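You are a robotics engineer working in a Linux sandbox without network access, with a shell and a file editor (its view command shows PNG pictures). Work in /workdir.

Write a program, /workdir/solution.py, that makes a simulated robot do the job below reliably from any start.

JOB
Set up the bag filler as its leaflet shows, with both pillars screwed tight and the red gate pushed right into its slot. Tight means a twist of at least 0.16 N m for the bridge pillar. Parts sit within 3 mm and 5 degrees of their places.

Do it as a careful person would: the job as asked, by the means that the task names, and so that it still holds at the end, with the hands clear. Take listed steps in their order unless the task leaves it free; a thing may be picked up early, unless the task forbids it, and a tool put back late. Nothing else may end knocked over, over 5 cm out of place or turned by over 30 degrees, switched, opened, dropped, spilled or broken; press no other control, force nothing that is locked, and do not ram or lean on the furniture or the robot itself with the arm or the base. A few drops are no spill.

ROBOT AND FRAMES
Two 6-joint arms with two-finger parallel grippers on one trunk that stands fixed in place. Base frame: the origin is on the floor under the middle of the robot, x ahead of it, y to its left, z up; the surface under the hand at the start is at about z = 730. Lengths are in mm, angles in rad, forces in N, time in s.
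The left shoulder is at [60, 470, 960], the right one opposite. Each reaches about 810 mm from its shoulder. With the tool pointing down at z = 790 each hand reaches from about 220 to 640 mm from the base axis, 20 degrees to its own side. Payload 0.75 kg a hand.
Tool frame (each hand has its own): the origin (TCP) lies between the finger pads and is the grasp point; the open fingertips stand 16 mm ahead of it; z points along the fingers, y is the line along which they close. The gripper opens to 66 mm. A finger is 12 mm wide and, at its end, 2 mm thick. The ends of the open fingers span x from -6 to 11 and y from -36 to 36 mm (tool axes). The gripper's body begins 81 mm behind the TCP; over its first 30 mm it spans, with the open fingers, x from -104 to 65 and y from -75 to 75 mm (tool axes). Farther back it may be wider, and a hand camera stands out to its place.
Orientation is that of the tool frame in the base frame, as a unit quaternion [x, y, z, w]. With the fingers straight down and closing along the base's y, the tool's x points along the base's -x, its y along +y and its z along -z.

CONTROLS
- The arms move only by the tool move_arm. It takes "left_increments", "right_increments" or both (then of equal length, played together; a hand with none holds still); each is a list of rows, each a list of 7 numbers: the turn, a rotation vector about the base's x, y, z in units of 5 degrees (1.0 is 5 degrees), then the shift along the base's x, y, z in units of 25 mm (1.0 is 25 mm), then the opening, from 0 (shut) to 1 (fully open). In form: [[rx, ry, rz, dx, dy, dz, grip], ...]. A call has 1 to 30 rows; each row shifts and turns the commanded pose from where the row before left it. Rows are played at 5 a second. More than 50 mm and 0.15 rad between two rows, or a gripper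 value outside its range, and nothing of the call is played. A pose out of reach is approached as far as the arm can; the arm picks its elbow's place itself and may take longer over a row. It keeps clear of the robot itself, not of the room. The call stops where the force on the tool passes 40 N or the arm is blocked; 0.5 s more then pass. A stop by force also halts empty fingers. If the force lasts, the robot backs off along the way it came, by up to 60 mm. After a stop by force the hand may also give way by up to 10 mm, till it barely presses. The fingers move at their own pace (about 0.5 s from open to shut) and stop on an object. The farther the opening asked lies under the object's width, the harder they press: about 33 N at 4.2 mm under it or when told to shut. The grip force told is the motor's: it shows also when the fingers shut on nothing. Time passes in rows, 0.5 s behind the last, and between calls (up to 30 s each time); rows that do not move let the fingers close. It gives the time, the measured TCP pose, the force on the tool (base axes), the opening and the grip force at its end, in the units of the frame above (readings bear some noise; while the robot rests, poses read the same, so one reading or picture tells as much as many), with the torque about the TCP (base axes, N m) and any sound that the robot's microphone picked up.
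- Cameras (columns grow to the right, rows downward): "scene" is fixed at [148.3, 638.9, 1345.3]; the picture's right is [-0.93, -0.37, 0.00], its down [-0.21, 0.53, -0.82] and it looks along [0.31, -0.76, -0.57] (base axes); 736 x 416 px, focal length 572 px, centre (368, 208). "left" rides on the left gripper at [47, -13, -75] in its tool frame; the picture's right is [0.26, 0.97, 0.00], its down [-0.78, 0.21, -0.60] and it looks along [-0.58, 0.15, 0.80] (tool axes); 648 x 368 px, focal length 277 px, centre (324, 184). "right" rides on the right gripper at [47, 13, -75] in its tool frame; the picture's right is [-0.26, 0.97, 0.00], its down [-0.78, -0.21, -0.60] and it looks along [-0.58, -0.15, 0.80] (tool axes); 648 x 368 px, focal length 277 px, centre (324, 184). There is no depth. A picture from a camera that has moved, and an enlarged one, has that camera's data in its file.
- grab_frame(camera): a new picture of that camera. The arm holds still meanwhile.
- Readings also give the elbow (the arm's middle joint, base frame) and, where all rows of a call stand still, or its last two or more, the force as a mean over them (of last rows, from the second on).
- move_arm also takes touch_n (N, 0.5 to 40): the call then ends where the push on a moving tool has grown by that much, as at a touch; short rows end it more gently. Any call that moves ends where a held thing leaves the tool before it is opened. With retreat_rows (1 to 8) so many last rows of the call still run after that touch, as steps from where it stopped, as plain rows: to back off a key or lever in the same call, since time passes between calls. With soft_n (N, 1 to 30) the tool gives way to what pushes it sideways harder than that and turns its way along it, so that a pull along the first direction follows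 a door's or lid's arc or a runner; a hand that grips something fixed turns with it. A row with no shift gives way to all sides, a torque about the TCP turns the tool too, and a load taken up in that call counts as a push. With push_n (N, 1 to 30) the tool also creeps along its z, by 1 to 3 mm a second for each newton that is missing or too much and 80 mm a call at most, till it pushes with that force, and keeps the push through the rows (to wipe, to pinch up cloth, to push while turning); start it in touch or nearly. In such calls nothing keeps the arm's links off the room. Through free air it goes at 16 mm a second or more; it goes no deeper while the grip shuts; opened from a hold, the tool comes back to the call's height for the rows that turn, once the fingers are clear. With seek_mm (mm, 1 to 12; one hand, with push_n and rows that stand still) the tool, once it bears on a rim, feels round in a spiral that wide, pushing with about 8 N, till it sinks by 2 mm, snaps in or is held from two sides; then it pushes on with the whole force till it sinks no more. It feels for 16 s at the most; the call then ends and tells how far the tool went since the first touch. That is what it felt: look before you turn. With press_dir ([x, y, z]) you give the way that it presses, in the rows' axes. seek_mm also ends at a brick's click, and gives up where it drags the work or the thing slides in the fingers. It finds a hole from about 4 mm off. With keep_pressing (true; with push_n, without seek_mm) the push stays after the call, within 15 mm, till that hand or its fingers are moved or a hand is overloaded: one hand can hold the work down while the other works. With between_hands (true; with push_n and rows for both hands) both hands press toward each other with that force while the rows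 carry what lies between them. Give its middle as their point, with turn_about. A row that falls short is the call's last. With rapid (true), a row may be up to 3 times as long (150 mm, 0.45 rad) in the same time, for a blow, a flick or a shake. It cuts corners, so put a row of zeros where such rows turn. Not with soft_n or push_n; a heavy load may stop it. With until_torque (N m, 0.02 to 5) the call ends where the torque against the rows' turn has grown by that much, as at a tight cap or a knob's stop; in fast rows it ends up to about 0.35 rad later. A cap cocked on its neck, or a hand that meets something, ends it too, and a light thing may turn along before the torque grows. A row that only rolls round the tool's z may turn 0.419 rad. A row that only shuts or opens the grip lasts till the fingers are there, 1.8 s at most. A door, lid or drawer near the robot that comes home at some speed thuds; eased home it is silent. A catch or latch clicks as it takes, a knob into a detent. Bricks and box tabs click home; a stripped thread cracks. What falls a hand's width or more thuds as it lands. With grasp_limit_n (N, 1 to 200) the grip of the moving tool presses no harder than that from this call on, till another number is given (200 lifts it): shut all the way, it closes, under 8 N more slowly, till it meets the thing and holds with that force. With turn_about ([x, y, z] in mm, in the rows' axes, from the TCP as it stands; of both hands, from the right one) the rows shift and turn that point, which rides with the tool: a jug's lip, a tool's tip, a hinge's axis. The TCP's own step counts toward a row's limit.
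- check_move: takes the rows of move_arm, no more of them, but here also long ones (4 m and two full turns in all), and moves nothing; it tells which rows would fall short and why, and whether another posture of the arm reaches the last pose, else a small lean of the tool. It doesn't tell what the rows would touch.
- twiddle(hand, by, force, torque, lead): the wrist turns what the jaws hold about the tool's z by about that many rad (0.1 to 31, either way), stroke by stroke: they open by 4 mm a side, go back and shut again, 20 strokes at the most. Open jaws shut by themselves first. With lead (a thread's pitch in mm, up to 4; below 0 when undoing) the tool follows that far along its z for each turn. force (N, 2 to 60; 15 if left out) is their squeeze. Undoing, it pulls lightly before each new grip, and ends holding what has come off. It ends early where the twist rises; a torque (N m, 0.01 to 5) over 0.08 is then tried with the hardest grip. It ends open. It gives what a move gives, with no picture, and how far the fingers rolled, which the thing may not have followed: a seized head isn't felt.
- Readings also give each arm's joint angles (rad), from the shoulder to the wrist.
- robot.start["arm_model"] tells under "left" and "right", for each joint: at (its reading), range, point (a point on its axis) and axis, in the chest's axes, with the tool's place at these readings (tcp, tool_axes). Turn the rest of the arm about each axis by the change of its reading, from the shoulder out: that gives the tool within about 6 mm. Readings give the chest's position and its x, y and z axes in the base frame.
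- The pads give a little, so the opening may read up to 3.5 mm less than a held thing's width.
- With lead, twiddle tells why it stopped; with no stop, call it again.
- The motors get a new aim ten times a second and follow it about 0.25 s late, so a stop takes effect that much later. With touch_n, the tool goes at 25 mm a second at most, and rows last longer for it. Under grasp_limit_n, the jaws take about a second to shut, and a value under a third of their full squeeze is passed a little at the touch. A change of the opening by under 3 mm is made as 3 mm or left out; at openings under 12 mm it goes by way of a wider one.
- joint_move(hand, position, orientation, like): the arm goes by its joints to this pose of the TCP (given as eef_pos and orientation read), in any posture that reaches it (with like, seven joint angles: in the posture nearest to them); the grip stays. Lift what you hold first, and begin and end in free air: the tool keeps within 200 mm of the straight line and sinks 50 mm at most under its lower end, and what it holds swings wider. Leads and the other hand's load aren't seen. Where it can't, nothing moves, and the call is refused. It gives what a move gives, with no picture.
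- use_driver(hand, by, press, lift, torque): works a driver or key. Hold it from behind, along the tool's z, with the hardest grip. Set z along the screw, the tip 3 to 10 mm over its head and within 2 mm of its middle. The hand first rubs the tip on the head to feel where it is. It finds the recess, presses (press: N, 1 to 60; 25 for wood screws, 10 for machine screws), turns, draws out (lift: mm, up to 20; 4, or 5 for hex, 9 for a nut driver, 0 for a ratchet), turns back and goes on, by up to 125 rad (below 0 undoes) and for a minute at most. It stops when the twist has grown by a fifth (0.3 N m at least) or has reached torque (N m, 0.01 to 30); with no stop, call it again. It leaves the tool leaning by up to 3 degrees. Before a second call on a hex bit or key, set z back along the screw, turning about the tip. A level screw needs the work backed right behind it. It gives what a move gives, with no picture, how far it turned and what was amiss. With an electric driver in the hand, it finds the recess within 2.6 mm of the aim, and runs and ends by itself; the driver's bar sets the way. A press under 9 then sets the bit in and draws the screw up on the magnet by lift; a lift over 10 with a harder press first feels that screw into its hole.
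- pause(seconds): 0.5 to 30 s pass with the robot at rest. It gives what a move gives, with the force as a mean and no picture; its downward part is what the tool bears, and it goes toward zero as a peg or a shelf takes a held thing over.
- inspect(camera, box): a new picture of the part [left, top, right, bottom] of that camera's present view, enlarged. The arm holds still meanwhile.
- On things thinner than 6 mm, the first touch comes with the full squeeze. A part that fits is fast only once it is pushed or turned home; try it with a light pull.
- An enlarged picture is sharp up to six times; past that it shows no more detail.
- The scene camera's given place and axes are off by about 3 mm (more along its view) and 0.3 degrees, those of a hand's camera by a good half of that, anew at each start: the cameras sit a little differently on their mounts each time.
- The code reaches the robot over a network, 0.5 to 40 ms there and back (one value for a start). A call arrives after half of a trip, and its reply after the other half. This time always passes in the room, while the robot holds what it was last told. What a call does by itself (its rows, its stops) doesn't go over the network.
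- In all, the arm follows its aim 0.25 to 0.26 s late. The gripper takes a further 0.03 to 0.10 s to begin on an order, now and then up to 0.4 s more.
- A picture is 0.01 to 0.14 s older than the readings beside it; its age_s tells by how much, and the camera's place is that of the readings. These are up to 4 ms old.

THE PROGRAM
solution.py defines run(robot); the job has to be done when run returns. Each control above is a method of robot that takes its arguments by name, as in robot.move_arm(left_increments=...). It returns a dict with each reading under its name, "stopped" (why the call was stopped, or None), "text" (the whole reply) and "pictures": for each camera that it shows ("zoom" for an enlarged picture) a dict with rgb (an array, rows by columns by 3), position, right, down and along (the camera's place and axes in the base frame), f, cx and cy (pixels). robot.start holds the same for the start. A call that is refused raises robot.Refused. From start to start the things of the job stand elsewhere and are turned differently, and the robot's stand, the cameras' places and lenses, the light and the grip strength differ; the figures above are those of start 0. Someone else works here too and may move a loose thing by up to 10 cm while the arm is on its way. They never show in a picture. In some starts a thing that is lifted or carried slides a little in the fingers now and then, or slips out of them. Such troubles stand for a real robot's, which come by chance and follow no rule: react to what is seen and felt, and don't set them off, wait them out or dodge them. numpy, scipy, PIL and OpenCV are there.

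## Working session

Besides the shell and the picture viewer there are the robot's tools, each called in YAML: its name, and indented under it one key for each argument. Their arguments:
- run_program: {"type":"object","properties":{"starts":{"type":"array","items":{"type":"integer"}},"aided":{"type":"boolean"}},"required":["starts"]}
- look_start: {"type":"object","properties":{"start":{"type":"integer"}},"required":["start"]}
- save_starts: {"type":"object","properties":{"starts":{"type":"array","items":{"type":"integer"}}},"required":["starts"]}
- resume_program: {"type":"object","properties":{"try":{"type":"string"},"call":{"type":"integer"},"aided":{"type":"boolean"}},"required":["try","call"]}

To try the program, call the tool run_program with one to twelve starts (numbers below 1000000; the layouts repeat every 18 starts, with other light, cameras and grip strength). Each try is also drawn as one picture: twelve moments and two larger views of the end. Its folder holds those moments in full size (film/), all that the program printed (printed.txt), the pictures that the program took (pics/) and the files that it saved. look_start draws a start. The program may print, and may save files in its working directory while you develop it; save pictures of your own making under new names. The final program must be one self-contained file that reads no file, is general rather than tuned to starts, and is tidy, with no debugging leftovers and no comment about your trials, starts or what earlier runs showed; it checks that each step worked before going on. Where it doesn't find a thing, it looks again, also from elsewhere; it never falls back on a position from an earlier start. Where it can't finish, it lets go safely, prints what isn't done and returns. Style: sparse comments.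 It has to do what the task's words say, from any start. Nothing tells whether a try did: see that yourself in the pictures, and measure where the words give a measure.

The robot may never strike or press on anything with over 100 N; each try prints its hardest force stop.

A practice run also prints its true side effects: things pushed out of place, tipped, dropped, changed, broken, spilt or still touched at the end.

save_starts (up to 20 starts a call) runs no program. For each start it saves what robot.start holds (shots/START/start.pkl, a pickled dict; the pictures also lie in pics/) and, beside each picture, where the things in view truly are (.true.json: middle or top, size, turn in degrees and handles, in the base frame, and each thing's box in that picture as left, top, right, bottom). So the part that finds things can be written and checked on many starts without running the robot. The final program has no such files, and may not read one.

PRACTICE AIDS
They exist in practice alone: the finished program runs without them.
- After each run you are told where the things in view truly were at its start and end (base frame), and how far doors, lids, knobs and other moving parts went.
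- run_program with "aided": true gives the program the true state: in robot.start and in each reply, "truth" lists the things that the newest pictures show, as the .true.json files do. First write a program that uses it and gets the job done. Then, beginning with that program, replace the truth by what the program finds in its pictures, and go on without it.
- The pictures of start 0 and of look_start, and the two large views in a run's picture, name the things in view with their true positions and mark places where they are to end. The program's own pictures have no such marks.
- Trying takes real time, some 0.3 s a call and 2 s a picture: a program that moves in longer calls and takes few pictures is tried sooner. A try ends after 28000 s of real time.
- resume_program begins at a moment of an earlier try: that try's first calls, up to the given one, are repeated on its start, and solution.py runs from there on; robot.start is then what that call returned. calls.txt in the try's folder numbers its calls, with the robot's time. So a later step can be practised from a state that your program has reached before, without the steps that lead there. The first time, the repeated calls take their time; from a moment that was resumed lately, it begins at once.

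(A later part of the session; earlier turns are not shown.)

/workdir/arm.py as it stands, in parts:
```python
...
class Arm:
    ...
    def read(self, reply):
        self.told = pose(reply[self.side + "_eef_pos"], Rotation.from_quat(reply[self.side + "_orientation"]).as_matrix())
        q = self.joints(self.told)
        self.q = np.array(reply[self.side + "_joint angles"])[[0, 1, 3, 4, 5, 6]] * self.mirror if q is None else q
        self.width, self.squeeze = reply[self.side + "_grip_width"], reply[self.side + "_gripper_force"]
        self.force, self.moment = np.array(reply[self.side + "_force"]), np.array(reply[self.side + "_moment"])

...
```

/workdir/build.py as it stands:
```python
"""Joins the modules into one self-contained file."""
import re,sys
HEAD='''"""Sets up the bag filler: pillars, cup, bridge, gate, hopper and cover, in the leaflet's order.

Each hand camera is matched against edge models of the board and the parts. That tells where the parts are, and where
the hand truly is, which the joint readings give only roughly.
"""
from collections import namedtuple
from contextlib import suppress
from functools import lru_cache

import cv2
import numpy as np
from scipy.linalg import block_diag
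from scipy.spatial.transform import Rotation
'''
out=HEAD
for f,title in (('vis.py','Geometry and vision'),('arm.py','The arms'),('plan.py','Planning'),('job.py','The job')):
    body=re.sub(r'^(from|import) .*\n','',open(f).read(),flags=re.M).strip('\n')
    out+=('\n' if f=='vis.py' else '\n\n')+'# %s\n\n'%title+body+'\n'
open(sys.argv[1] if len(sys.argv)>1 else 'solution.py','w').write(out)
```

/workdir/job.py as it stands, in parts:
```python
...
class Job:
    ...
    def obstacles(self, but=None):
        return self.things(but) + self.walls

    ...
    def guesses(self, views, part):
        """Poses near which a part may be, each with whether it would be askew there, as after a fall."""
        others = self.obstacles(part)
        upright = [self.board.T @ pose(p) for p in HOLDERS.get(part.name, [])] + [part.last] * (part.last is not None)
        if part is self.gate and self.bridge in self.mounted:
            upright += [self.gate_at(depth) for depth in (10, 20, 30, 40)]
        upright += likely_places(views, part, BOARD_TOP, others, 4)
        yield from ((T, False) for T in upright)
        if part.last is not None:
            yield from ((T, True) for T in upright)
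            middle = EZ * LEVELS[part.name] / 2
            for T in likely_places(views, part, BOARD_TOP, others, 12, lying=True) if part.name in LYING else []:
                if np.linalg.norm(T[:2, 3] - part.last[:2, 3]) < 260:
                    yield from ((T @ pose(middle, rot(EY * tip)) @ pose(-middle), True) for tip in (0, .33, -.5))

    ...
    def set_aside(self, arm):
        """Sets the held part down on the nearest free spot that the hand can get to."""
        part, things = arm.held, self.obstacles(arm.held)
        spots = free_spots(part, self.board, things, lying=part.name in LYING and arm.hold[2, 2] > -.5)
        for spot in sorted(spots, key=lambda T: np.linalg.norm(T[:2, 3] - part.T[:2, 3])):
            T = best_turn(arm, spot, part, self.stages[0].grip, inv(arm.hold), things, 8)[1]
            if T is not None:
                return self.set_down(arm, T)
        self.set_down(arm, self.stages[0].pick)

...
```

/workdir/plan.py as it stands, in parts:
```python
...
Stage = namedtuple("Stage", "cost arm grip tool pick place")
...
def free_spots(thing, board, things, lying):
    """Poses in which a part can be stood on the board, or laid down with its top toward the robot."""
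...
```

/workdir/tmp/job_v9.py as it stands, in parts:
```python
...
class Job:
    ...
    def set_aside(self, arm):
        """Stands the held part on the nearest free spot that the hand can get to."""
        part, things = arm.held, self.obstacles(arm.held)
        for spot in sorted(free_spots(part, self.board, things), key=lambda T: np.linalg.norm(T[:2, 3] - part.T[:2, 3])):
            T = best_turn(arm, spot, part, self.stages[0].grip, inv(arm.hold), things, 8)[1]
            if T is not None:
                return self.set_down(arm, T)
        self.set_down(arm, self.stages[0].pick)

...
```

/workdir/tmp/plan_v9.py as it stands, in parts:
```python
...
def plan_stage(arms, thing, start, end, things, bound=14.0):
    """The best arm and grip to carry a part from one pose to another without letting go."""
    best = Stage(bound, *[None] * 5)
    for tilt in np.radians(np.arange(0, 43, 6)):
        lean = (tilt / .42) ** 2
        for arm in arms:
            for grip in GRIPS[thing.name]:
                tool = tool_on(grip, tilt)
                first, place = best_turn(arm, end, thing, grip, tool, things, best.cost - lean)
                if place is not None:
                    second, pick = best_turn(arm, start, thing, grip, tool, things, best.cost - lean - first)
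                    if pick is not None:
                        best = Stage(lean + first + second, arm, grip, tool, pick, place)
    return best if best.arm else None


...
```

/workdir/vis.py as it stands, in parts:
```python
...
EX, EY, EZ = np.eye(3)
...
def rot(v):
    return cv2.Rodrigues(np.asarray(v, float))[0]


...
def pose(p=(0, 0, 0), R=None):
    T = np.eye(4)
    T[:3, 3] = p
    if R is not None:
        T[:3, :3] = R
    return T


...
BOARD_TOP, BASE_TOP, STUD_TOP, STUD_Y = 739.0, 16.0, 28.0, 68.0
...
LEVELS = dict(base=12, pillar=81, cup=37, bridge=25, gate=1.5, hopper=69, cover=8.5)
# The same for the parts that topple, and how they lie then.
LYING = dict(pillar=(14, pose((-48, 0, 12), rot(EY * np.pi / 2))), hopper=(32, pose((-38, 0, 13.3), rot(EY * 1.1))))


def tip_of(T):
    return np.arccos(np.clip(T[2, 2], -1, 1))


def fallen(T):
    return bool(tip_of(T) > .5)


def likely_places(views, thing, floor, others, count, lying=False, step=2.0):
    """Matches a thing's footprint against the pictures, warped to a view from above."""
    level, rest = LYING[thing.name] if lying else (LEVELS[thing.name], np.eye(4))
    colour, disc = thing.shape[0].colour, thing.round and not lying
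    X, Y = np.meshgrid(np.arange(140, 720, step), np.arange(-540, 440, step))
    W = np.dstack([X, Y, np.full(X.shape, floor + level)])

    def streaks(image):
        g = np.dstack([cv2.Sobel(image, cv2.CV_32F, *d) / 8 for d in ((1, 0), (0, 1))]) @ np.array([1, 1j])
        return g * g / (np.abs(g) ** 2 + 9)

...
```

```bash
cd /workdir && cp job.py tmp/job_x.py && cp vis.py tmp/vis_x.py && cp plan.py tmp/plan_x.py && cp tmp/plan_v9.py plan.py && python3 - <<'E'
import re
def sub(f,a,b):
    s=open(f).read(); assert s.count(a)==1,(f,a,s.count(a)); open(f,'w').write(s.replace(a,b))
sub('plan.py','''    best = Stage(bound, *[None] * 5)
    for tilt in np.radians(np.arange(0, 43, 6)):
        lean = (tilt / .42) ** 2
''','''    best = Stage(bound, *[None] * 5)
    for tilt in np.radians(np.arange(0, 43, 6)):
        lean = ((tilt - fallen(start) * tip_of(start) / 2) / .42) ** 2
''')
sub('vis.py','''# The same for the parts that topple, and how they lie then.
LYING = dict(pillar=(14, pose((-48, 0, 12), rot(EY * np.pi / 2))), hopper=(32, pose((-38, 0, 13.3), rot(EY * 1.1))))
''','''# The same for a hopper on its side, and how it lies then.
LYING = 32, pose((-38, 0, 13.3), rot(EY * 1.1))
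''')
sub('vis.py','LYING[thing.name] if lying','LYING if lying')
sub('job.py','''            middle = EZ * LEVELS[part.name] / 2
            for T in likely_places(views, part, BOARD_TOP, others, 12, lying=True) if part.name in LYING else []:
''','''        if part.last is not None and part is self.hopper:
            middle = EZ * LEVELS[part.name] / 2
            for T in likely_places(views, part, BOARD_TOP, others, 12, lying=True):
''')
sub('job.py','''        """Sets the held part down on the nearest free spot that the hand can get to."""
        part, things = arm.held, self.obstacles(arm.held)
        spots = free_spots(part, self.board, things, lying=part.name in LYING and arm.hold[2, 2] > -.5)
        for spot in sorted(spots, key=lambda T: np.linalg.norm(T[:2, 3] - part.T[:2, 3])):
''','''        """Stands the held part on the nearest free spot that the hand can get to."""
        part, things = arm.held, self.obstacles(arm.held)
        for spot in sorted(free_spots(part, self.board, things), key=lambda T: np.linalg.norm(T[:2, 3] - part.T[:2, 3])):
''')
E
cat arm.py
```

```text
from vis import *
from scipy.linalg import block_diag

DOWN = np.diag([-1.0, 1.0, -1.0])
FULL_OPEN, EMPTY, REACH = 66.0, .25, 592.0
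RIPPLE = np.repeat([.25, .0012], 3)


def aim(azimuth, tilt, roll=0.0):
    """Fingers leaning out from straight down toward an azimuth; the camera rides on the low side."""
    return rot(EZ * azimuth) @ rot(-EY * tilt) @ DOWN @ rot(EZ * roll)


def between(A, B, mm=20.0, rad=.1, about=(0, 0, 0)):
    """Poses from A (left out) to B, along which the given point of the tool goes straight."""
    A, B = A @ pose(about), B @ pose(about)
    d = gap(B, A)
    n = int(max(np.linalg.norm(d[:3]) / mm, np.linalg.norm(d[3:]) / rad)) + 1
    return [nudge(A, d * (k + 1) / n) @ pose(-np.asarray(about, float)) for k in range(n)]


class Trouble(Exception):
    pass


class Arm:
    """One arm, steered by the pose its hand truly has, which its own camera teaches it."""

    def __init__(self, robot, side):
        self.robot, self.side = robot, side
        self.sign = 1 if side == "left" else -1
        start, model = robot.start, robot.start["arm_model"][side]
        points = np.array(model["point"])
        self.shoulder = points[1] + start["chest position"]
        self.upper, self.fore = np.linalg.norm(points[3] - points[1]), np.linalg.norm(points[5] - points[3])
        self.hand = np.linalg.norm(model["tcp"] - points[5])
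        self.crook = np.arcsin(np.hypot(*(points[3] - points[1])[:2]) / self.upper) * np.sign(
            (points[3] - points[1])[:2] @ (points[5] - points[1])[:2]) - model["at"][1]
        self.mirror = np.array([-self.sign, 1, 1, -self.sign, 1, -self.sign])
        self.limits = np.array(model["range"])[[0, 1, 3, 4, 5, 6]]
        self.read(start)
        self.lens = Picture(start["pictures"][side])
        self.mount = inv(self.told) @ self.lens.told
        self.calibrated = False
        self.bias, self.way, self.going, self.calls = np.zeros(6), np.zeros(6), np.zeros(6), 0
        self.order = self.forward(self.q + self.friction(self.q)[0])
        self.grip = min(self.width / FULL_OPEN, 1.0)
        self.sights, self.trend, self.ripples, self.epoch = [], None, None, 0
        self.offset = np.zeros(6)
        self.held = self.hold = self.gripped = None

    def chain(self, q):
        R0 = rot(EZ * q[0])
        R1 = R0 @ rot(EY * (q[1] + q[2]))
        R2 = R1 @ rot(EZ * q[3])
        R = R2 @ rot(EY * q[4]) @ rot(EZ * q[5])
        elbow = self.shoulder + R0 @ rot(EY * (q[1] + self.crook))[:, 2] * self.upper
        wrist = elbow + R1[:, 2] * self.fore
        axes = np.array([EZ, R0[:, 1], R0[:, 1], R1[:, 2], R2[:, 1], R[:, 2]])
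        return pose(wrist + R[:, 2] * self.hand, R), axes, np.array([self.shoulder] * 2 + [elbow] + [wrist] * 3)

    def forward(self, q):
        return self.chain(q)[0]

    def jacobian(self, q):
        T, axes, points = self.chain(q)
        return np.vstack([np.cross(axes, T[:3, 3] - points).T, axes.T])

    def joints(self, T, reach=605.0):
        """Joint angles with the elbow up and the wrist bent down, or None."""
        w = T[:3, 3] - T[:3, 2] * self.hand - self.shoulder
        d = np.linalg.norm(w)
        if not 200 < d < reach:
            return None
        d = min(d, self.upper + self.fore - .05)
        lift = np.arctan2(np.hypot(*w[:2]), w[2]) - np.arccos((self.upper ** 2 + d * d - self.fore ** 2) / (2 * self.upper * d))
        bend = np.pi - np.arccos((self.upper ** 2 + self.fore ** 2 - d * d) / (2 * self.upper * self.fore))
        waist = np.arctan2(w[1], w[0])
        M = (rot(EZ * waist) @ rot(EY * (lift + bend))).T @ T[:3, :3]
        return np.array([waist, lift - self.crook, bend + self.crook,
                         np.arctan2(M[1, 2], M[0, 2]), np.arccos(np.clip(M[2, 2], -1, 1)), np.arctan2(M[2, 1], -M[2, 0])])

    def friction(self, q):
        """By how much each joint hangs behind its order, and the dead band around that."""
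        out = self.upper * np.sin(q[1] + self.crook) + self.fore * np.sin(q[1] + q[2])
        return np.array([0, -.041 * out, -7, 0, 0, 0]) / 1e3, np.array([1.8, .029 * out, 6.5, 2.8, 2.8, 2.5]) / 1e3

    def read(self, reply):
        self.told = pose(reply[self.side + "_eef_pos"], Rotation.from_quat(reply[self.side + "_orientation"]).as_matrix())
        q = self.joints(self.told)
        self.q = np.array(reply[self.side + "_joint angles"])[[0, 1, 3, 4, 5, 6]] * self.mirror if q is None else q
        self.width, self.squeeze = reply[self.side + "_grip_width"], reply[self.side + "_gripper_force"]
        self.force, self.moment = np.array(reply[self.side + "_force"]), np.array(reply[self.side + "_moment"])

    def traits(self, q):
        T, J = self.forward(q), self.jacobian(q)
        own = np.kron(np.eye(2), T[:3, :3])
        swivel = np.r_[np.cross(EZ, T[:3, 3] - EX * 450), EZ]
        return np.c_[J * .02, own * [1, 1, 1, .03, .03, .03], np.diag([6, 6, 3, .003, .003, .003]), swivel * .015,
                     (J * J[2] / 500)[:, 1:5] * .01]

    def nearness(self, q, epoch):
        qs, epochs = (np.array([s[k] for s in self.sights]) for k in ("q", "epoch"))
        return np.exp(-(((qs - q) / [.3, .3, .4, .6, .6, 1]) ** 2).sum(1) / 2) * (1 + 2 * (epochs == epoch))

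    def learn(self, true, information):
        """Takes in the pose that the hand was seen to have."""
        noise = np.linalg.inv(information + np.diag([1e-3] * 3 + [10.0] * 3)) + np.diag([.12] * 3 + [.0006] * 3) ** 2
        sight = dict(q=self.q, epoch=self.epoch, traits=self.traits(self.q), error=gap(true, self.told), noise=noise)
        self.sights = self.sights[:4] + self.sights[4:][-55:] + [sight]
        F = np.vstack([s["traits"] for s in self.sights])
        K = F @ F.T + np.kron([self.nearness(s["q"], s["epoch"]) for s in self.sights], np.diag(RIPPLE ** 2))
        weights = np.linalg.solve(K + block_diag(*(s["noise"] for s in self.sights)), np.concatenate([s["error"] for s in self.sights]))
        self.trend, self.ripples = F.T @ weights, weights.reshape(-1, 6) * RIPPLE ** 2
        self.offset = np.mean([s["error"] for s in self.sights], axis=0)

    def error(self, q):
        """How far the hand truly is from where these joint angles put it."""
        return self.traits(q) @ self.trend + self.nearness(q, self.epoch) @ self.ripples if self.sights else np.zeros(6)

    @property
    def pose(self):
        return nudge(self.told, self.error(self.q))

    @property
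    def slipped(self):
        return self.held is not None and self.width < max(self.gripped - 3, EMPTY)

    def joints_for(self, T):
        q = self.joints(T, 604) if self.joints(T, 604) is not None else self.q
        for _ in range(2):
            q = self.joints(nudge(T, -self.error(q)), 604)
            if q is None:
                raise Trouble("a pose is out of the %s arm's reach" % self.side)
        return q

    def play(self, orders, grips=None, **options):
        """Sends the arm through these ordered poses."""
        grips = [self.grip] * len(orders) if grips is None else grips
        rows, last = [], self.order
        for T, grip in zip(orders, grips):
            for step in between(last, T, 48, .145):
                d = gap(step, last)
                rows.append((step, [*(d[3:] / np.radians(5)), *(d[:3] / 25), grip]))
                last = step
        for k in range(0, len(rows), 30):
            part = rows[k:k + 30]
            reply = self.robot.move_arm(**{self.side + "_increments": [[float(v) for v in r[1]] for r in part]}, **options)
            self.read(reply)
            self.calls, self.going = self.calls + 1, np.zeros(6)
            self.order, self.grip = part[-1][0], part[-1][1][6]
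            if reply["stopped"]:
                self.order, self.way = self.told, np.zeros(6)
                break
        return reply

    def order_for(self, q, way):
        hang, band = self.friction(q)
        return self.forward(q + hang + self.bias + way * band)

    def trace(self, qs, start=None):
        """Orders that lead each joint along its angles, with the dead band taken up ahead of it."""
        last = self.q if start is None else start
        orders = []
        for q in qs:
            way = np.clip(self.way + (q - last) / .001, -1, 1)
            if not orders and np.abs(way - self.way)[1:3].max() > .7:
                orders.append(self.order_for(last, way * .8))
            orders.append(self.order_for(q, way))
            self.way, last = way, q
        return orders

    def follow(self, path, free=True, **options):
        return self.run([self.joints_for(T) for T in path], free, **options)

    def run(self, qs, free=True, **options):
        before = self.q
        reply = self.play(self.trace(qs), **options)
        if free and not reply["stopped"]:
            moved = (np.abs(self.q - before) > .003) & (np.abs(self.way) > .9)
            self.bias += np.where(moved, .5 * np.clip(qs[-1] - self.q, -.02, .02), 0)
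        return reply

    def miss(self, T, point):
        return gap(T @ pose(point), self.pose @ pose(point))

    def jacobian_at(self, point):
        J = self.jacobian(self.q)
        J[:3] += np.cross(J[3:].T, self.told[:3, :3] @ point).T
        return J

    def trim(self, miss, point):
        """A joint step that takes up a small miss of a point of the tool and leaves the sticky elbow alone."""
        scale = np.array([1, 1, 1, 50, 50, 70])
        A = self.jacobian_at(point) * scale[:, None]
        return np.linalg.solve(A.T @ A + np.diag([350, 400, 1e5, 40, 40, 20]) ** 2, A.T @ (miss * scale))

    def step(self, dq, learn=True):
        """Orders the joints on by dq, and takes up the dead band of those that are not yet under way."""
        hang, band = self.friction(self.q)
        before, ordered = self.q, self.joints(self.order, 700)
        way = np.sign(dq) * (np.abs(dq) > [.0008, .002, .002, .0008, .0008, .0008])
        slack = np.clip((self.q + hang + self.bias + way * band * .8 - ordered) * way, 0, 2 * band) * (way != self.going)
        reply = self.play([self.forward(ordered + dq + way * slack)])
        if not reply["stopped"]:
            self.way = np.where(way, way, self.way)
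            self.going = np.sign(self.q - before) * (np.abs(self.q - before) > .001)
            moved = learn & ((self.q - before) * way > .003)
            self.bias += np.where(moved, .3 * (self.joints(self.order, 700) - self.q - hang - self.bias - way * band), 0)
        return reply

    def lead(self, A, B, frame, point, steer, may_rise=False):
        """A step from A to B, outward, that takes up the given shares of the miss in a frame's x, y, z, roll and yaw.
        The shoulder and the elbow jerk when they turn round, so they keep their way."""
        axes = np.kron(np.eye(2), frame[:3, :3].T)[[0, 1, 2, 3, 5]] * np.c_[[.3, 1, 1, 50, 40]]
        J, ahead = self.jacobian_at(point), gap(B @ pose(point), A @ pose(point))
        bend = np.clip(np.linalg.solve(J, ahead)[2], -.04, 0)
        wanted = axes @ (ahead - J[:, 2] * bend) + axes @ self.miss(A, point) * steer
        for free in ([0, 1, 3, 4, 5], [0, 3, 4, 5]):
            dq = np.eye(6)[2] * bend
            dq[free] = np.linalg.lstsq(axes @ J[:, free], wanted, rcond=None)[0]
            if dq[1] >= 0 or may_rise:
                return self.step(dq, learn=False)

    def settle(self, T, point, mm=.6, rad=.014, tall=3.0, tries=9):
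        """Small corrections till a point of the tool is over its place; gives the miss."""
        for k in range(tries + 1):
            miss = self.miss(T, point)
            rough = abs(miss[2]) > tall or np.linalg.norm(miss[3:]) > rad or np.hypot(*miss[:2]) > 3
            if k == tries or not (rough or np.hypot(*miss[:2]) > mm):
                return miss
            self.step(.8 * (self.joints_for(T) - self.q if rough else self.trim(miss * [1, 1, 0, 1, 1, 1], point)))

    def relax(self):
        """Takes the strain out of the joints without moving them."""
        self.way = np.zeros(6)
        self.play([self.order_for(self.q, self.way)])

    def go(self, T, mm=20.0, rad=.1):
        return self.follow(between(self.pose, T, mm, rad))

    def set_grip(self, width, **options):
        self.epoch += 1
        return self.play([self.order], [float(np.clip(width / FULL_OPEN, 0, 1))], **options)

    def sync(self):
        """Makes the robot's ordered pose known again. In free air only."""
        quat = Rotation.from_matrix(self.order[:3, :3]).as_quat()
        like = np.insert(self.q * self.mirror, 2, 0)
        self.read(self.robot.joint_move(hand=self.side, position=self.order[:3, 3].tolist(), orientation=quat.tolist(), like=like.tolist()))
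        self.bias, self.calls = np.zeros(6), 0

    def picture(self, box=None):
        data = (self.robot.grab_frame(camera=self.side)["pictures"][self.side] if box is None
                else self.robot.inspect(camera=self.side, box=box)["pictures"]["zoom"])
        pic = Picture(data)
        if not self.calibrated:
            mount = fit_mount(pic, self.mount, self.width)
            if mount is not None:
                self.mount, self.calibrated = mount, True
        mask_fingers(pic, self.mount, self.width)
        return pic
```

```bash
cd /workdir && sed -n 1,426p vis.py
```

```text
import cv2
import numpy as np
from scipy.spatial.transform import Rotation

EX, EY, EZ = np.eye(3)


def unit(v):
    return v / (np.linalg.norm(v, axis=-1, keepdims=True) + 1e-12)


def rot(v):
    return cv2.Rodrigues(np.asarray(v, float))[0]


def rotvec(R):
    return Rotation.from_matrix(R).as_rotvec()


def pose(p=(0, 0, 0), R=None):
    T = np.eye(4)
    T[:3, 3] = p
    if R is not None:
        T[:3, :3] = R
    return T


def flat(x, y, z, yaw=0.0):
    return pose((x, y, z), rot(EZ * yaw))


def inv(T):
    return np.linalg.inv(T)


def apply(T, P):
    return np.asarray(P) @ T[:3, :3].T + T[:3, 3]


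def nudge(T, d):
    """T shifted by d[:3] and turned by d[3:] about its own origin, in the outer axes."""
    return pose(T[:3, 3] + d[:3], rot(d[3:]) @ T[:3, :3])


def gap(A, B):
    """The nudge that takes B to A."""
    return np.r_[A[:3, 3] - B[:3, 3], rotvec(A[:3, :3] @ B[:3, :3].T)]


def yaw_of(T):
    return np.arctan2(T[1, 0], T[0, 0])


BLUE, RED, YELLOW, WOOD, GREY, METAL, WHITE = range(7)
# Each colour is told from its surroundings by one mix of red, green and blue.
MIX = np.array([[-1, 0, 1], [1, -1, 0], [.5, .5, -1], [1, 0, -1], [-1, 0, 1], [.6, .6, .6], [.6, .6, .6]], float)


class Box:
    def __init__(self, colour, lo, hi, round_by=0.0, lower_edges=True):
        self.colour, self.round, self.lower_edges = colour, round_by, lower_edges
        self.lo, self.hi = np.array(lo, float), np.array(hi, float)

    def edges(self, eye, step):
        lo, hi = self.lo + self.round, self.hi - self.round
        out = []
        for a in range(3):
            b, c = (a + 1) % 3, (a + 2) % 3
            n = int(np.clip((hi[a] - lo[a]) / step, 2, 60))
            along = lo[a] + (hi[a] - lo[a]) * (np.arange(n) + .7) / (n + .4)
            for sb in (-1, 1):
                for sc in (-1, 1):
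                    if not self.lower_edges and ((b == 2 and sb < 0) or (c == 2 and sc < 0)):
                        continue
                    P = np.zeros((n, 3))
                    P[:, a], P[:, b], P[:, c] = along, (hi if sb > 0 else lo)[b], (hi if sc > 0 else lo)[c]
                    facing = int(sb * (eye[b] - P[0, b]) > self.round) + int(sc * (eye[c] - P[0, c]) > self.round)
                    if facing == 0 or (facing == 2 and self.round > .6):
                        continue
                    T = np.tile(np.eye(3)[a], (n, 1))
                    corner = sb * np.eye(3)[b] + sc * np.eye(3)[c]
                    N = unit(np.cross(T[0], P[0] - eye))
                    N = N * np.sign(N @ corner + 1e-9)
                    P += self.round * (N if facing == 1 else corner * .7)
                    out.append((P, T, np.tile(N, (n, 1)), np.full(n, facing == 1)))
        return out

    def hides(self, P, eye, shrink):
        d = eye - P
        d = np.where(np.abs(d) < 1e-9, 1e-9, d)
        shrink = shrink + (self.round * .45 if shrink > 0 else 0)
        t1, t2 = (self.lo + shrink - P) / d, (self.hi - shrink - P) / d
        return np.maximum(np.minimum(t1, t2).max(1), 0) < np.minimum(np.maximum(t1, t2).min(1), 1)

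    def distance(self, P):
        d = np.maximum(self.lo - P, P - self.hi)
        return np.linalg.norm(np.maximum(d, 0), axis=1) + np.minimum(d.max(1), 0)


class Lathe:
    """A turned solid: (radius, height) pairs from the bottom up, and further circles on its top."""

    def __init__(self, colour, profile, at=(0, 0), circles=(), smooth=(), solid=True):
        self.colour, self.profile, self.circles = colour, np.array(profile, float).reshape(-1, 2), circles
        self.at, self.smooth, self.solid = np.array([at[0], at[1], 0.0]), smooth, solid

    def edges(self, eye, step):
        eye = eye - self.at
        out = []

        def ring(r, z):
            n = int(np.clip(2 * np.pi * r / step, 12, 90))
            a = np.arange(n) * 2 * np.pi / n
            U = np.c_[np.cos(a), np.sin(a), 0 * a]
            return U, U * r + EZ * z, np.cross(EZ, U)

        for r, z in self.circles:
            U, P, T = ring(r, z)
            out.append((P + self.at, T, U, np.zeros(len(P), bool)))
        if not len(self.profile):
            return out
        d = np.diff(self.profile, axis=0)
        normals = np.vstack([[0, -1], unit(np.c_[d[:, 1], -d[:, 0]]), [0, 1]])
        for i, (r, z) in enumerate(self.profile):
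            U, P, T = ring(r, z)
            n0, n1 = (U * n[0] + EZ * n[1] for n in normals[i:i + 2])
            facing = sum((((eye - P) * n).sum(1) > 0).astype(int) for n in (n0, n1))
            keep = facing == 1 if i in self.smooth else facing > 0
            out.append((P[keep] + self.at, T[keep], (n0 + n1)[keep], facing[keep] == 1))
        for (r0, z0), (r1, z1), (nr, nz) in zip(self.profile, self.profile[1:], normals[1:]):
            c = (r0 * nr - (eye[2] - z0) * nz) / (nr * np.hypot(*eye[:2]) + 1e-9) if nr > .2 else 2
            n = int(np.hypot(r1 - r0, z1 - z0) / step + .5)
            if abs(c) < .98 and n:
                for a in np.arctan2(eye[1], eye[0]) + np.array([-1, 1]) * np.arccos(c):
                    u = np.array([np.cos(a), np.sin(a), 0])
                    A, B = u * r0 + EZ * z0, u * r1 + EZ * z1
                    P = A + np.outer((np.arange(n) + .5) / n, B - A)
                    out.append((P + self.at, np.tile(unit(B - A), (n, 1)), np.tile(u * nr + EZ * nz, (n, 1)), np.ones(n, bool)))
        return out

    def hides(self, P, eye, shrink):
        hit = np.zeros(len(P), bool)
        if not self.solid:
            return hit
        P, d = P - self.at, eye - P
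        dz = np.where(np.abs(d[:, 2]) < 1e-9, 1e-9, d[:, 2])
        for (r0, z0), (r1, z1) in zip(self.profile, self.profile[1:]):
            if z1 - z0 < 1:
                continue
            k = (r1 - r0) / (z1 - z0)
            ta, tb = (z0 + shrink - P[:, 2]) / dz, (z1 - shrink - P[:, 2]) / dz
            lo, hi = np.maximum(np.minimum(ta, tb), 0), np.minimum(np.maximum(ta, tb), 1)
            r, dr = r0 - shrink + k * (P[:, 2] - z0), k * dz
            a = (d[:, :2] ** 2).sum(1) - dr ** 2
            b = (P[:, :2] * d[:, :2]).sum(1) - r * dr
            c = (P[:, :2] ** 2).sum(1) - r ** 2
            for t in (lo, hi, np.clip(-b / np.where(np.abs(a) < 1e-9, 1e-9, a), lo, hi)):
                hit |= (lo < hi) & (a * t * t + 2 * b * t + c < 0)
        return hit

    def distance(self, P):
        if not len(self.profile):
            return np.full(len(P), 1e3)
        r, z = np.hypot(*(P - self.at)[:, :2].T), P[:, 2]
        best = np.full(len(P), 1e3)
        for (r0, z0), (r1, z1) in zip(self.profile, self.profile[1:]):
            if z1 > z0:
                side = (r - np.interp(z, (z0, z1), (r0, r1))) * (z1 - z0) / np.hypot(r1 - r0, z1 - z0)
                d = np.c_[side, np.maximum(z0 - z, z - z1)]
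                best = np.minimum(best, np.linalg.norm(np.maximum(d, 0), axis=1) + np.minimum(d.max(1), 0))
        return best


class Thing:
    def __init__(self, name, shape, T=None):
        self.name, self.shape, self.T, self.last = name, shape, T, None
        self.round = isinstance(shape[0], Lathe)

    def distance(self, P):
        P = apply(inv(self.T), P)
        return np.min([solid.distance(P) for solid in self.shape], axis=0)


class Picture:
    def __init__(self, data):
        self.rgb = np.asarray(data["rgb"]).astype(np.float32)
        self.f, self.centre = float(data["f"]), np.array([data["cx"], data["cy"]], float) - .5
        axes = np.array([data["right"], data["down"], data["along"]], float).T
        self.told = pose(data["position"], Rotation.from_matrix(axes).as_matrix())
        self.size = np.array(self.rgb.shape[1::-1])
        self.soft = cv2.GaussianBlur(self.rgb, (0, 0), .7)
        self.blocked = np.zeros(self.rgb.shape[:2], np.uint8)

    def project(self, C):
        return C[..., :2] / np.maximum(C[..., 2:], 1e-3) * self.f + self.centre

    def sample(self, image, uv):
        uv = uv.astype(np.float32)
        return cv2.remap(image, uv[..., 0], uv[..., 1], cv2.INTER_LINEAR, borderMode=cv2.BORDER_REPLICATE)


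def outline(pic, cam, thing, others, spacing=5.0):
    """Points on those edges of a thing that the picture should show."""
    rel = inv(cam) @ thing.T
    eye = inv(rel)[:3, 3]
    parts = []
    for k, solid in enumerate(thing.shape):
        if solid.colour is None:
            continue
        middle = (solid.lo + solid.hi) / 2 if isinstance(solid, Box) else solid.at + EZ * 20
        step = max(spacing * np.linalg.norm(eye - middle) / pic.f, .6)
        parts += [(*e, np.full(len(e[0]), solid.colour), np.full(len(e[0]), k)) for e in solid.edges(eye, step)]
    P, T, N, rim, colour, index = (np.concatenate(x) for x in zip(*parts))
    C = apply(rel, P)
    uv = pic.project(C)
    keep = (C[:, 2] > 15) & (uv > 3).all(1) & (uv < pic.size - 4).all(1)
    keep[keep] = pic.blocked[uv[keep, 1].astype(int), uv[keep, 0].astype(int)] == 0
    for other in [thing] + [o for o in others if o is not thing and o.T is not None]:
        to = inv(other.T) @ thing.T
        for solid in other.shape:
            if keep.any():
                keep[keep] = ~solid.hides(apply(to, P[keep]), apply(to, eye), .3)
    P, T, N, rim, colour, index, C, uv = (x[keep] for x in (P, T, N, rim, colour, index, C, uv))
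    t = unit(pic.project(C + .1 * T @ rel[:3, :3].T) - uv)
    n = np.c_[t[:, 1], -t[:, 0]]
    n *= np.where(((pic.project(C + .1 * N @ rel[:3, :3].T) - uv) * n).sum(1) < 0, -1, 1)[:, None]
    return dict(P=P, uv=uv, n=n, rim=rim, colour=colour, index=index)


def edge_strength(pic, E, offsets):
    """How much of an edge lies at each offset along each point's normal."""
    n = E["n"][:, None]
    t = n[..., ::-1] * [1, -1]
    at = E["uv"][:, None] + n * offsets[None, :, None]
    slope = sum(pic.sample(pic.soft, at + t * k - n * .75) - pic.sample(pic.soft, at + t * k + n * .75) for k in (-1.3, 0, 1.3)) / 3
    own = (slope * MIX[E["colour"]][:, None]).sum(2)
    any_edge = np.linalg.norm(slope, axis=2) * .6
    coloured = (E["colour"] < METAL)[:, None]
    return np.where(coloured & E["rim"][:, None], np.maximum(own, 0), any_edge)


def find_edges(pic, E, reach):
    """The offset of the likeliest edge from each point, and a weight for it."""
    if not len(E["uv"]):
        return np.zeros(0), np.zeros(0)
    step = .5 if reach < 7 else 1.0
    offsets = np.arange(-reach, reach + .01, step)
    S = edge_strength(pic, E, offsets)
    peak = np.zeros(S.shape, bool)
    peak[:, 1:-1] = (S[:, 1:-1] >= S[:, :-2]) & (S[:, 1:-1] > S[:, 2:])
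    score = np.where(peak, S / (S + 12), 0) * np.exp(-(offsets / reach) ** 2)
    k = np.clip(score.argmax(1), 1, len(offsets) - 2)
    i = np.arange(len(k))
    a, b, c = S[i, k - 1], S[i, k], S[i, k + 1]
    shift = offsets[k] + step * np.clip(.5 * (a - c) / np.minimum(a - 2 * b + c, -1e-6), -.5, .5)
    return shift, np.where(peak[i, k] & (b > 2.5), b * b / (b * b + 50), 0)


def pixel_slopes(pic, cam, W, n, about):
    """How far world points move along their normals in the picture per nudge about a point."""
    C = apply(inv(cam), W)
    g = np.c_[n, -(n * C[:, :2]).sum(1) / C[:, 2]] * (pic.f / C[:, 2:]) @ cam[:3, :3].T
    return np.c_[g, np.cross(W - about, g)]


BOARD_TOP, BASE_TOP, STUD_TOP, STUD_Y = 739.0, 16.0, 28.0, 68.0
SHAPES = dict(
    board=[Box(GREY, (-159.5, -269.5, -1), (159.5, 269.5, 0)), Box(WOOD, (80, 135, 0), (120, 235, 16)),
           Box(WOOD, (60, -220, 0), (120, -160, 20)),
           Box(WOOD, (-100, 40, 0), (-50, 50, 18), 1), Box(WOOD, (-100, -50, 0), (-50, -40, 18), 1),
           Box(WOOD, (-79, 203, 0), (-71, 253, 12), 1), Box(WOOD, (-34, 203, 0), (-26, 253, 12), 1)],
    base=[Box(BLUE, (-49.8, -94.8, 2.2), (49.8, 94.8, 16.2), 3), Lathe(BLUE, [(31, 16), (31, 23)], circles=[(27.6, 23)])]
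    + [Lathe(METAL, [(4, 16), (4, 27), (3.1, 28)], at=(0, y), smooth=(1, 2)) for y in (-STUD_Y, STUD_Y)],
    pillar=[Lathe(METAL, [(12, 0), (12, 47), (12.1, 48), (12.1, 82)], smooth=(2,)),
            Lathe(METAL, [(6, 82), (6, 95.8), (4.5, 99)], smooth=(1,))],
    cup=[Lathe(METAL, [(25.5, 0), (25.4, 38)], circles=[(23.4, 38)])],
    bridge=[Box(BLUE, (-15, -83, 16), (15, 83, 31)), Box(BLUE, (-23, -23, 16.2), (23, 23, 38)),
            Box(BLUE, (-33, -23, 16.2), (-22, 23, 20.7)), Lathe(BLUE, [], circles=[(15.5, 38)])]
    + [Lathe(BLUE, [], at=(0, y), circles=[(6.3, 31)]) for y in (-STUD_Y, STUD_Y)] + [Lathe(None, [(15, 0), (15, 16)])],
    gate=[Box(RED, (-29.5, -17, 0), (36.4, 17, 3)), Box(RED, (-37.4, -12, 0), (-29.4, 12, 24), 2.1)],
    hopper=[Lathe(WHITE, [(18, 12), (18, 20), (42, 52), (42, 70)], circles=[(39.1, 70)], smooth=(1, 2)),
            Lathe(None, [(15, 0), (15, 12)])],
    cover=[Lathe(YELLOW, [(43, 7), (43, 10)]), Lathe(YELLOW, [(10.8, 10), (11.7, 23), (11.5, 27), (9.9, 30)], smooth=(1, 2)),
           Lathe(None, [(38, 0), (38, 7)])])

# One finger as two convex pieces, in tool axes, with y counted outward from its pad.
FINGER = [np.array([(x, y, z) for x, z, ys in piece for y in ys], float) for piece in (
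    [(10.5, 14, (0, 2.5)), (-1.5, 14, (0, 2.5)), (22, -44, (3.5, 20)), (-28, -44, (3.5, 20))],
    [(21, -42, (4, 21)), (29, -49, (4, 23)), (30, -56, (4, 25)), (27, -63, (4, 26)), (22, -66, (4, 27)),
     (-28, -44, (4, 21)), (-33, -62, (4, 26))])]


def mask_fingers(pic, mount, width):
    for side in (-1, 1):
        for piece in FINGER:
            P = (piece + EY * width / 2) * [1, side, 1]
            hull = cv2.convexHull(pic.project(apply(inv(mount), P)).clip(-2e4, 2e4).astype(np.int32))
            cv2.fillConvexPoly(pic.blocked, hull, 1)
    grow = int(pic.f / 277 * 7) * 2 + 1
    pic.blocked = cv2.dilate(pic.blocked, np.ones((grow, grow), np.uint8))


def solve_robust(J, shift, weight, prior, pull, scale):
    x = np.zeros(J.shape[1])
    for _ in range(4):
        w = weight / (1 + ((shift - J @ x) / scale) ** 2) ** 2
        H = J.T @ (J * w[:, None])
        x = np.linalg.solve(H + prior, J.T @ (w * shift) + prior @ pull)
    return x, H


def slide_to_fit(pic, cam, things, others, reach):
    """Turns the camera so that the coloured outlines fall on the picture's edges."""
    Es = [outline(pic, cam, t, others, 9) for t in things]
    E = {k: np.concatenate([e[k] for e in Es]) for k in Es[0]}
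    E = {k: v[E["rim"] & (E["colour"] < METAL)] for k, v in E.items()}
    if len(E["uv"]) < 15:
        return cam
    span = int(reach * 1.5) + 12
    S = edge_strength(pic, E, np.arange(-span, span + 1.0))
    S = cv2.GaussianBlur((S / (S + 15)).astype(np.float32), (9, 1), 1.5)
    grid = np.arange(-reach, reach + 1, 2.0)
    moves = np.array([(u, v, a) for u in grid for v in grid for a in np.linspace(-1, 1, 9) * reach / 600])
    arm = E["uv"] - pic.centre
    ray = np.c_[arm / pic.f, np.ones(len(arm))]
    J = pixel_slopes(pic, np.eye(4), ray, E["n"], np.zeros(3))[:, 3:]
    turns = np.c_[-moves[:, 1] / pic.f, moves[:, 0] / pic.f, moves[:, 2]]
    k = np.clip(np.rint(J @ turns.T).astype(int) + span, 0, 2 * span)
    score = S[np.arange(len(S))[:, None], k].mean(0) * (1 - .1 * (moves[:, :2] ** 2).sum(1) / reach ** 2)
    return cam @ pose(R=rot(-turns[score.argmax()]))


def fit_camera(pics, cam, things, others, reaches, sigma, guess=None):
    """The camera's pose from things of known place, with the share of their edges that was found."""
    prior = np.diag(1 / np.repeat(sigma, 3) ** 2)
    guess = cam if guess is None else guess
    H, share, count = np.zeros((6, 6)), 0.0, 0
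    for reach in reaches:
        rows = []
        for pic in pics:
            for thing in things:
                E = outline(pic, cam, thing, others)
                rows.append((-pixel_slopes(pic, cam, apply(thing.T, E["P"]), E["n"], cam[:3, 3]), *find_edges(pic, E, reach)))
        J, shift, weight = (np.concatenate(x) for x in zip(*rows))
        if len(shift) < 10:
            break
        x, H = solve_robust(J, shift, weight * .3, prior, gap(guess, cam), reach / 3)
        cam = nudge(cam, x)
        good = (np.abs(shift - J @ x) < 1.2) & (weight > .2)
        share, count = good.mean(), good.sum()
    return cam, H, share, count


SCATTER = np.random.default_rng(0).normal(size=(6000, 6))


def shift_group(group, about, d):
    centre = apply(group[0].T, about)
    for thing in group:
        thing.T = nudge(pose(centre), d) @ pose(-centre) @ thing.T


def outlines(views, group, others, about, spacing):
    for pic, cam in views:
        for thing in group:
            E = outline(pic, cam, thing, others, spacing)
            if len(E["uv"]):
                yield pic, E, pixel_slopes(pic, cam, apply(thing.T, E["P"]), E["n"], apply(group[0].T, about))


def hunt(views, group, others, spread, about, span=45):
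    """Tries many nudges at once and keeps the one that puts most of the outline on edges."""
    rows = [(J, edge_strength(pic, E, np.arange(-span, span + .1, .5))) for pic, E, J in outlines(views, group, others, about, 5)]
    if not rows:
        return
    J, S = (np.concatenate(x)[::sum(len(r[0]) for r in rows) // 300 + 1] for x in zip(*rows))
    S = np.pad(S * S / (S * S + 100), ((0, 0), (1, 1))).astype(np.float32)
    moves = np.vstack([np.zeros(6), SCATTER * spread])
    for blur, shrink in ((4, .3), (2, .1), (1, 0)):
        k = np.clip(np.rint(2 * (J @ moves.T + span) + 1).astype(int), 0, S.shape[1] - 1)
        score = np.take_along_axis(cv2.GaussianBlur(S, (17, 1), blur), k, 1).mean(0)
        best = moves[np.argsort(score * (.004 * ((moves / spread) ** 2).sum(1) - 1))[:25]]
        moves = np.vstack([best, (best[:, None] + SCATTER[:150] * spread * shrink).reshape(-1, 6)])
    shift_group(group, about, best[0])


def fit_thing(views, thing, others, spread, about=(0, 0, 0), riders=()):
    """Moves a thing, with its riders, onto its edges in (picture, camera pose) views; gives the share and count found."""
    spread, group, guess = np.array(spread, float), [thing, *riders], thing.T @ pose(about)
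    hunt(views, group, others, spread, about)
    if spread.max() > 3:
        hunt(views, group, others, spread / 3, about)
    for reach in (4, 2.5, 2):
        rows = [(J, *find_edges(pic, E, reach)) for pic, E, J in outlines(views, group, others, about, 4)]
        if sum(len(r[0]) for r in rows) < 6:
            return 0.0, 0
        J, shift, weight = (np.concatenate(x) for x in zip(*rows))
        x, _ = solve_robust(J, shift, weight * .3, np.diag(spread ** -2), gap(guess, thing.T @ pose(about)), reach / 3)
        shift_group(group, about, x)
    good = (np.abs(shift - J @ x) < 1.2) & (weight > .2)
    return good.mean(), good.sum()


# The lines of a finger's silhouette, in the same terms, with the number of points to take on each.
FINGER_LINES = [((-13.8, 3.53, -20.3), (-1, -.04, 15.08), 14), ((-1, -.04, 15.08), (8.7, .09, 15.33), 4),
                ((9.04, 3.07, 13.35), (15.5, 16.5, -18.24), 12)]


def fit_mount(pic, mount, width):
    """Where the camera truly sits on the hand, from the dark outline of the fingers."""
    ends = [(np.array(a), np.array(b), (k + 1) / (n + 1)) for a, b, n in FINGER_LINES for k in range(n)]
    P = np.array([(a + (b - a) * t + EY * width / 2) * [1, side, 1] for side in (-1, 1) for a, b, t in ends])
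    T = np.array([(b - a) * [1, side, 1] for side in (-1, 1) for a, b, t in ends])
    sides = np.repeat([-1, 1], len(ends))[:, None]
    grey, told = pic.soft.mean(2), mount
    prior = np.diag(1 / np.repeat([1.7, .003], 3) ** 2)
    for reach in (14, 9, 5, 3, 2):
        uv = pic.project(apply(inv(mount), P))
        n = unit(pic.project(apply(inv(mount), P + T * .01)) - uv)[:, ::-1] * [1, -1] * sides
        offsets = np.arange(-reach, reach + .01, .25)
        out, near, inner = (pic.sample(grey, uv[:, None] + n[:, None] * (offsets + k)[:, None]) for k in (.75, -.75, -2.5))
        S = (out - near) * (inner < 120)
        x, _ = solve_robust(-pixel_slopes(pic, mount, P, n, mount[:3, 3]), offsets[S.argmax(1)], (S.max(1) > 10) * 2.0,
                            prior, gap(told, mount), reach / 3)
        mount = nudge(mount, x)
    return mount if np.mean((np.abs(offsets[S.argmax(1)]) < 1) & (S.max(1) > 10)) > .6 else None
```

```bash
cd /workdir && cp job.py tmp/job_v10.py && cp vis.py tmp/vis_v10.py && cp plan.py tmp/plan_v10.py && cp arm.py tmp/arm_v10.py && python3 build.py tmp/built_v3.py && python3 -m pyflakes tmp/built_v3.py 2>&1 | head; python3 -c "
import importlib.util as u
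s=u.spec_from_file_location('b','tmp/built_v3.py'); m=u.module_from_spec(s); s.loader.exec_module(m); print('ok')"; cp full.py solution.py; cat full.py
```

```text
python3.13: No module named pyflakes
ok
import sys; sys.path.insert(0,'/workdir')
from mon import *
def run(robot):
    try: J.run(start(robot))
    except: log(traceback.format_exc())
    class R: robot=S['robot']
    truth(R); log('END')
```

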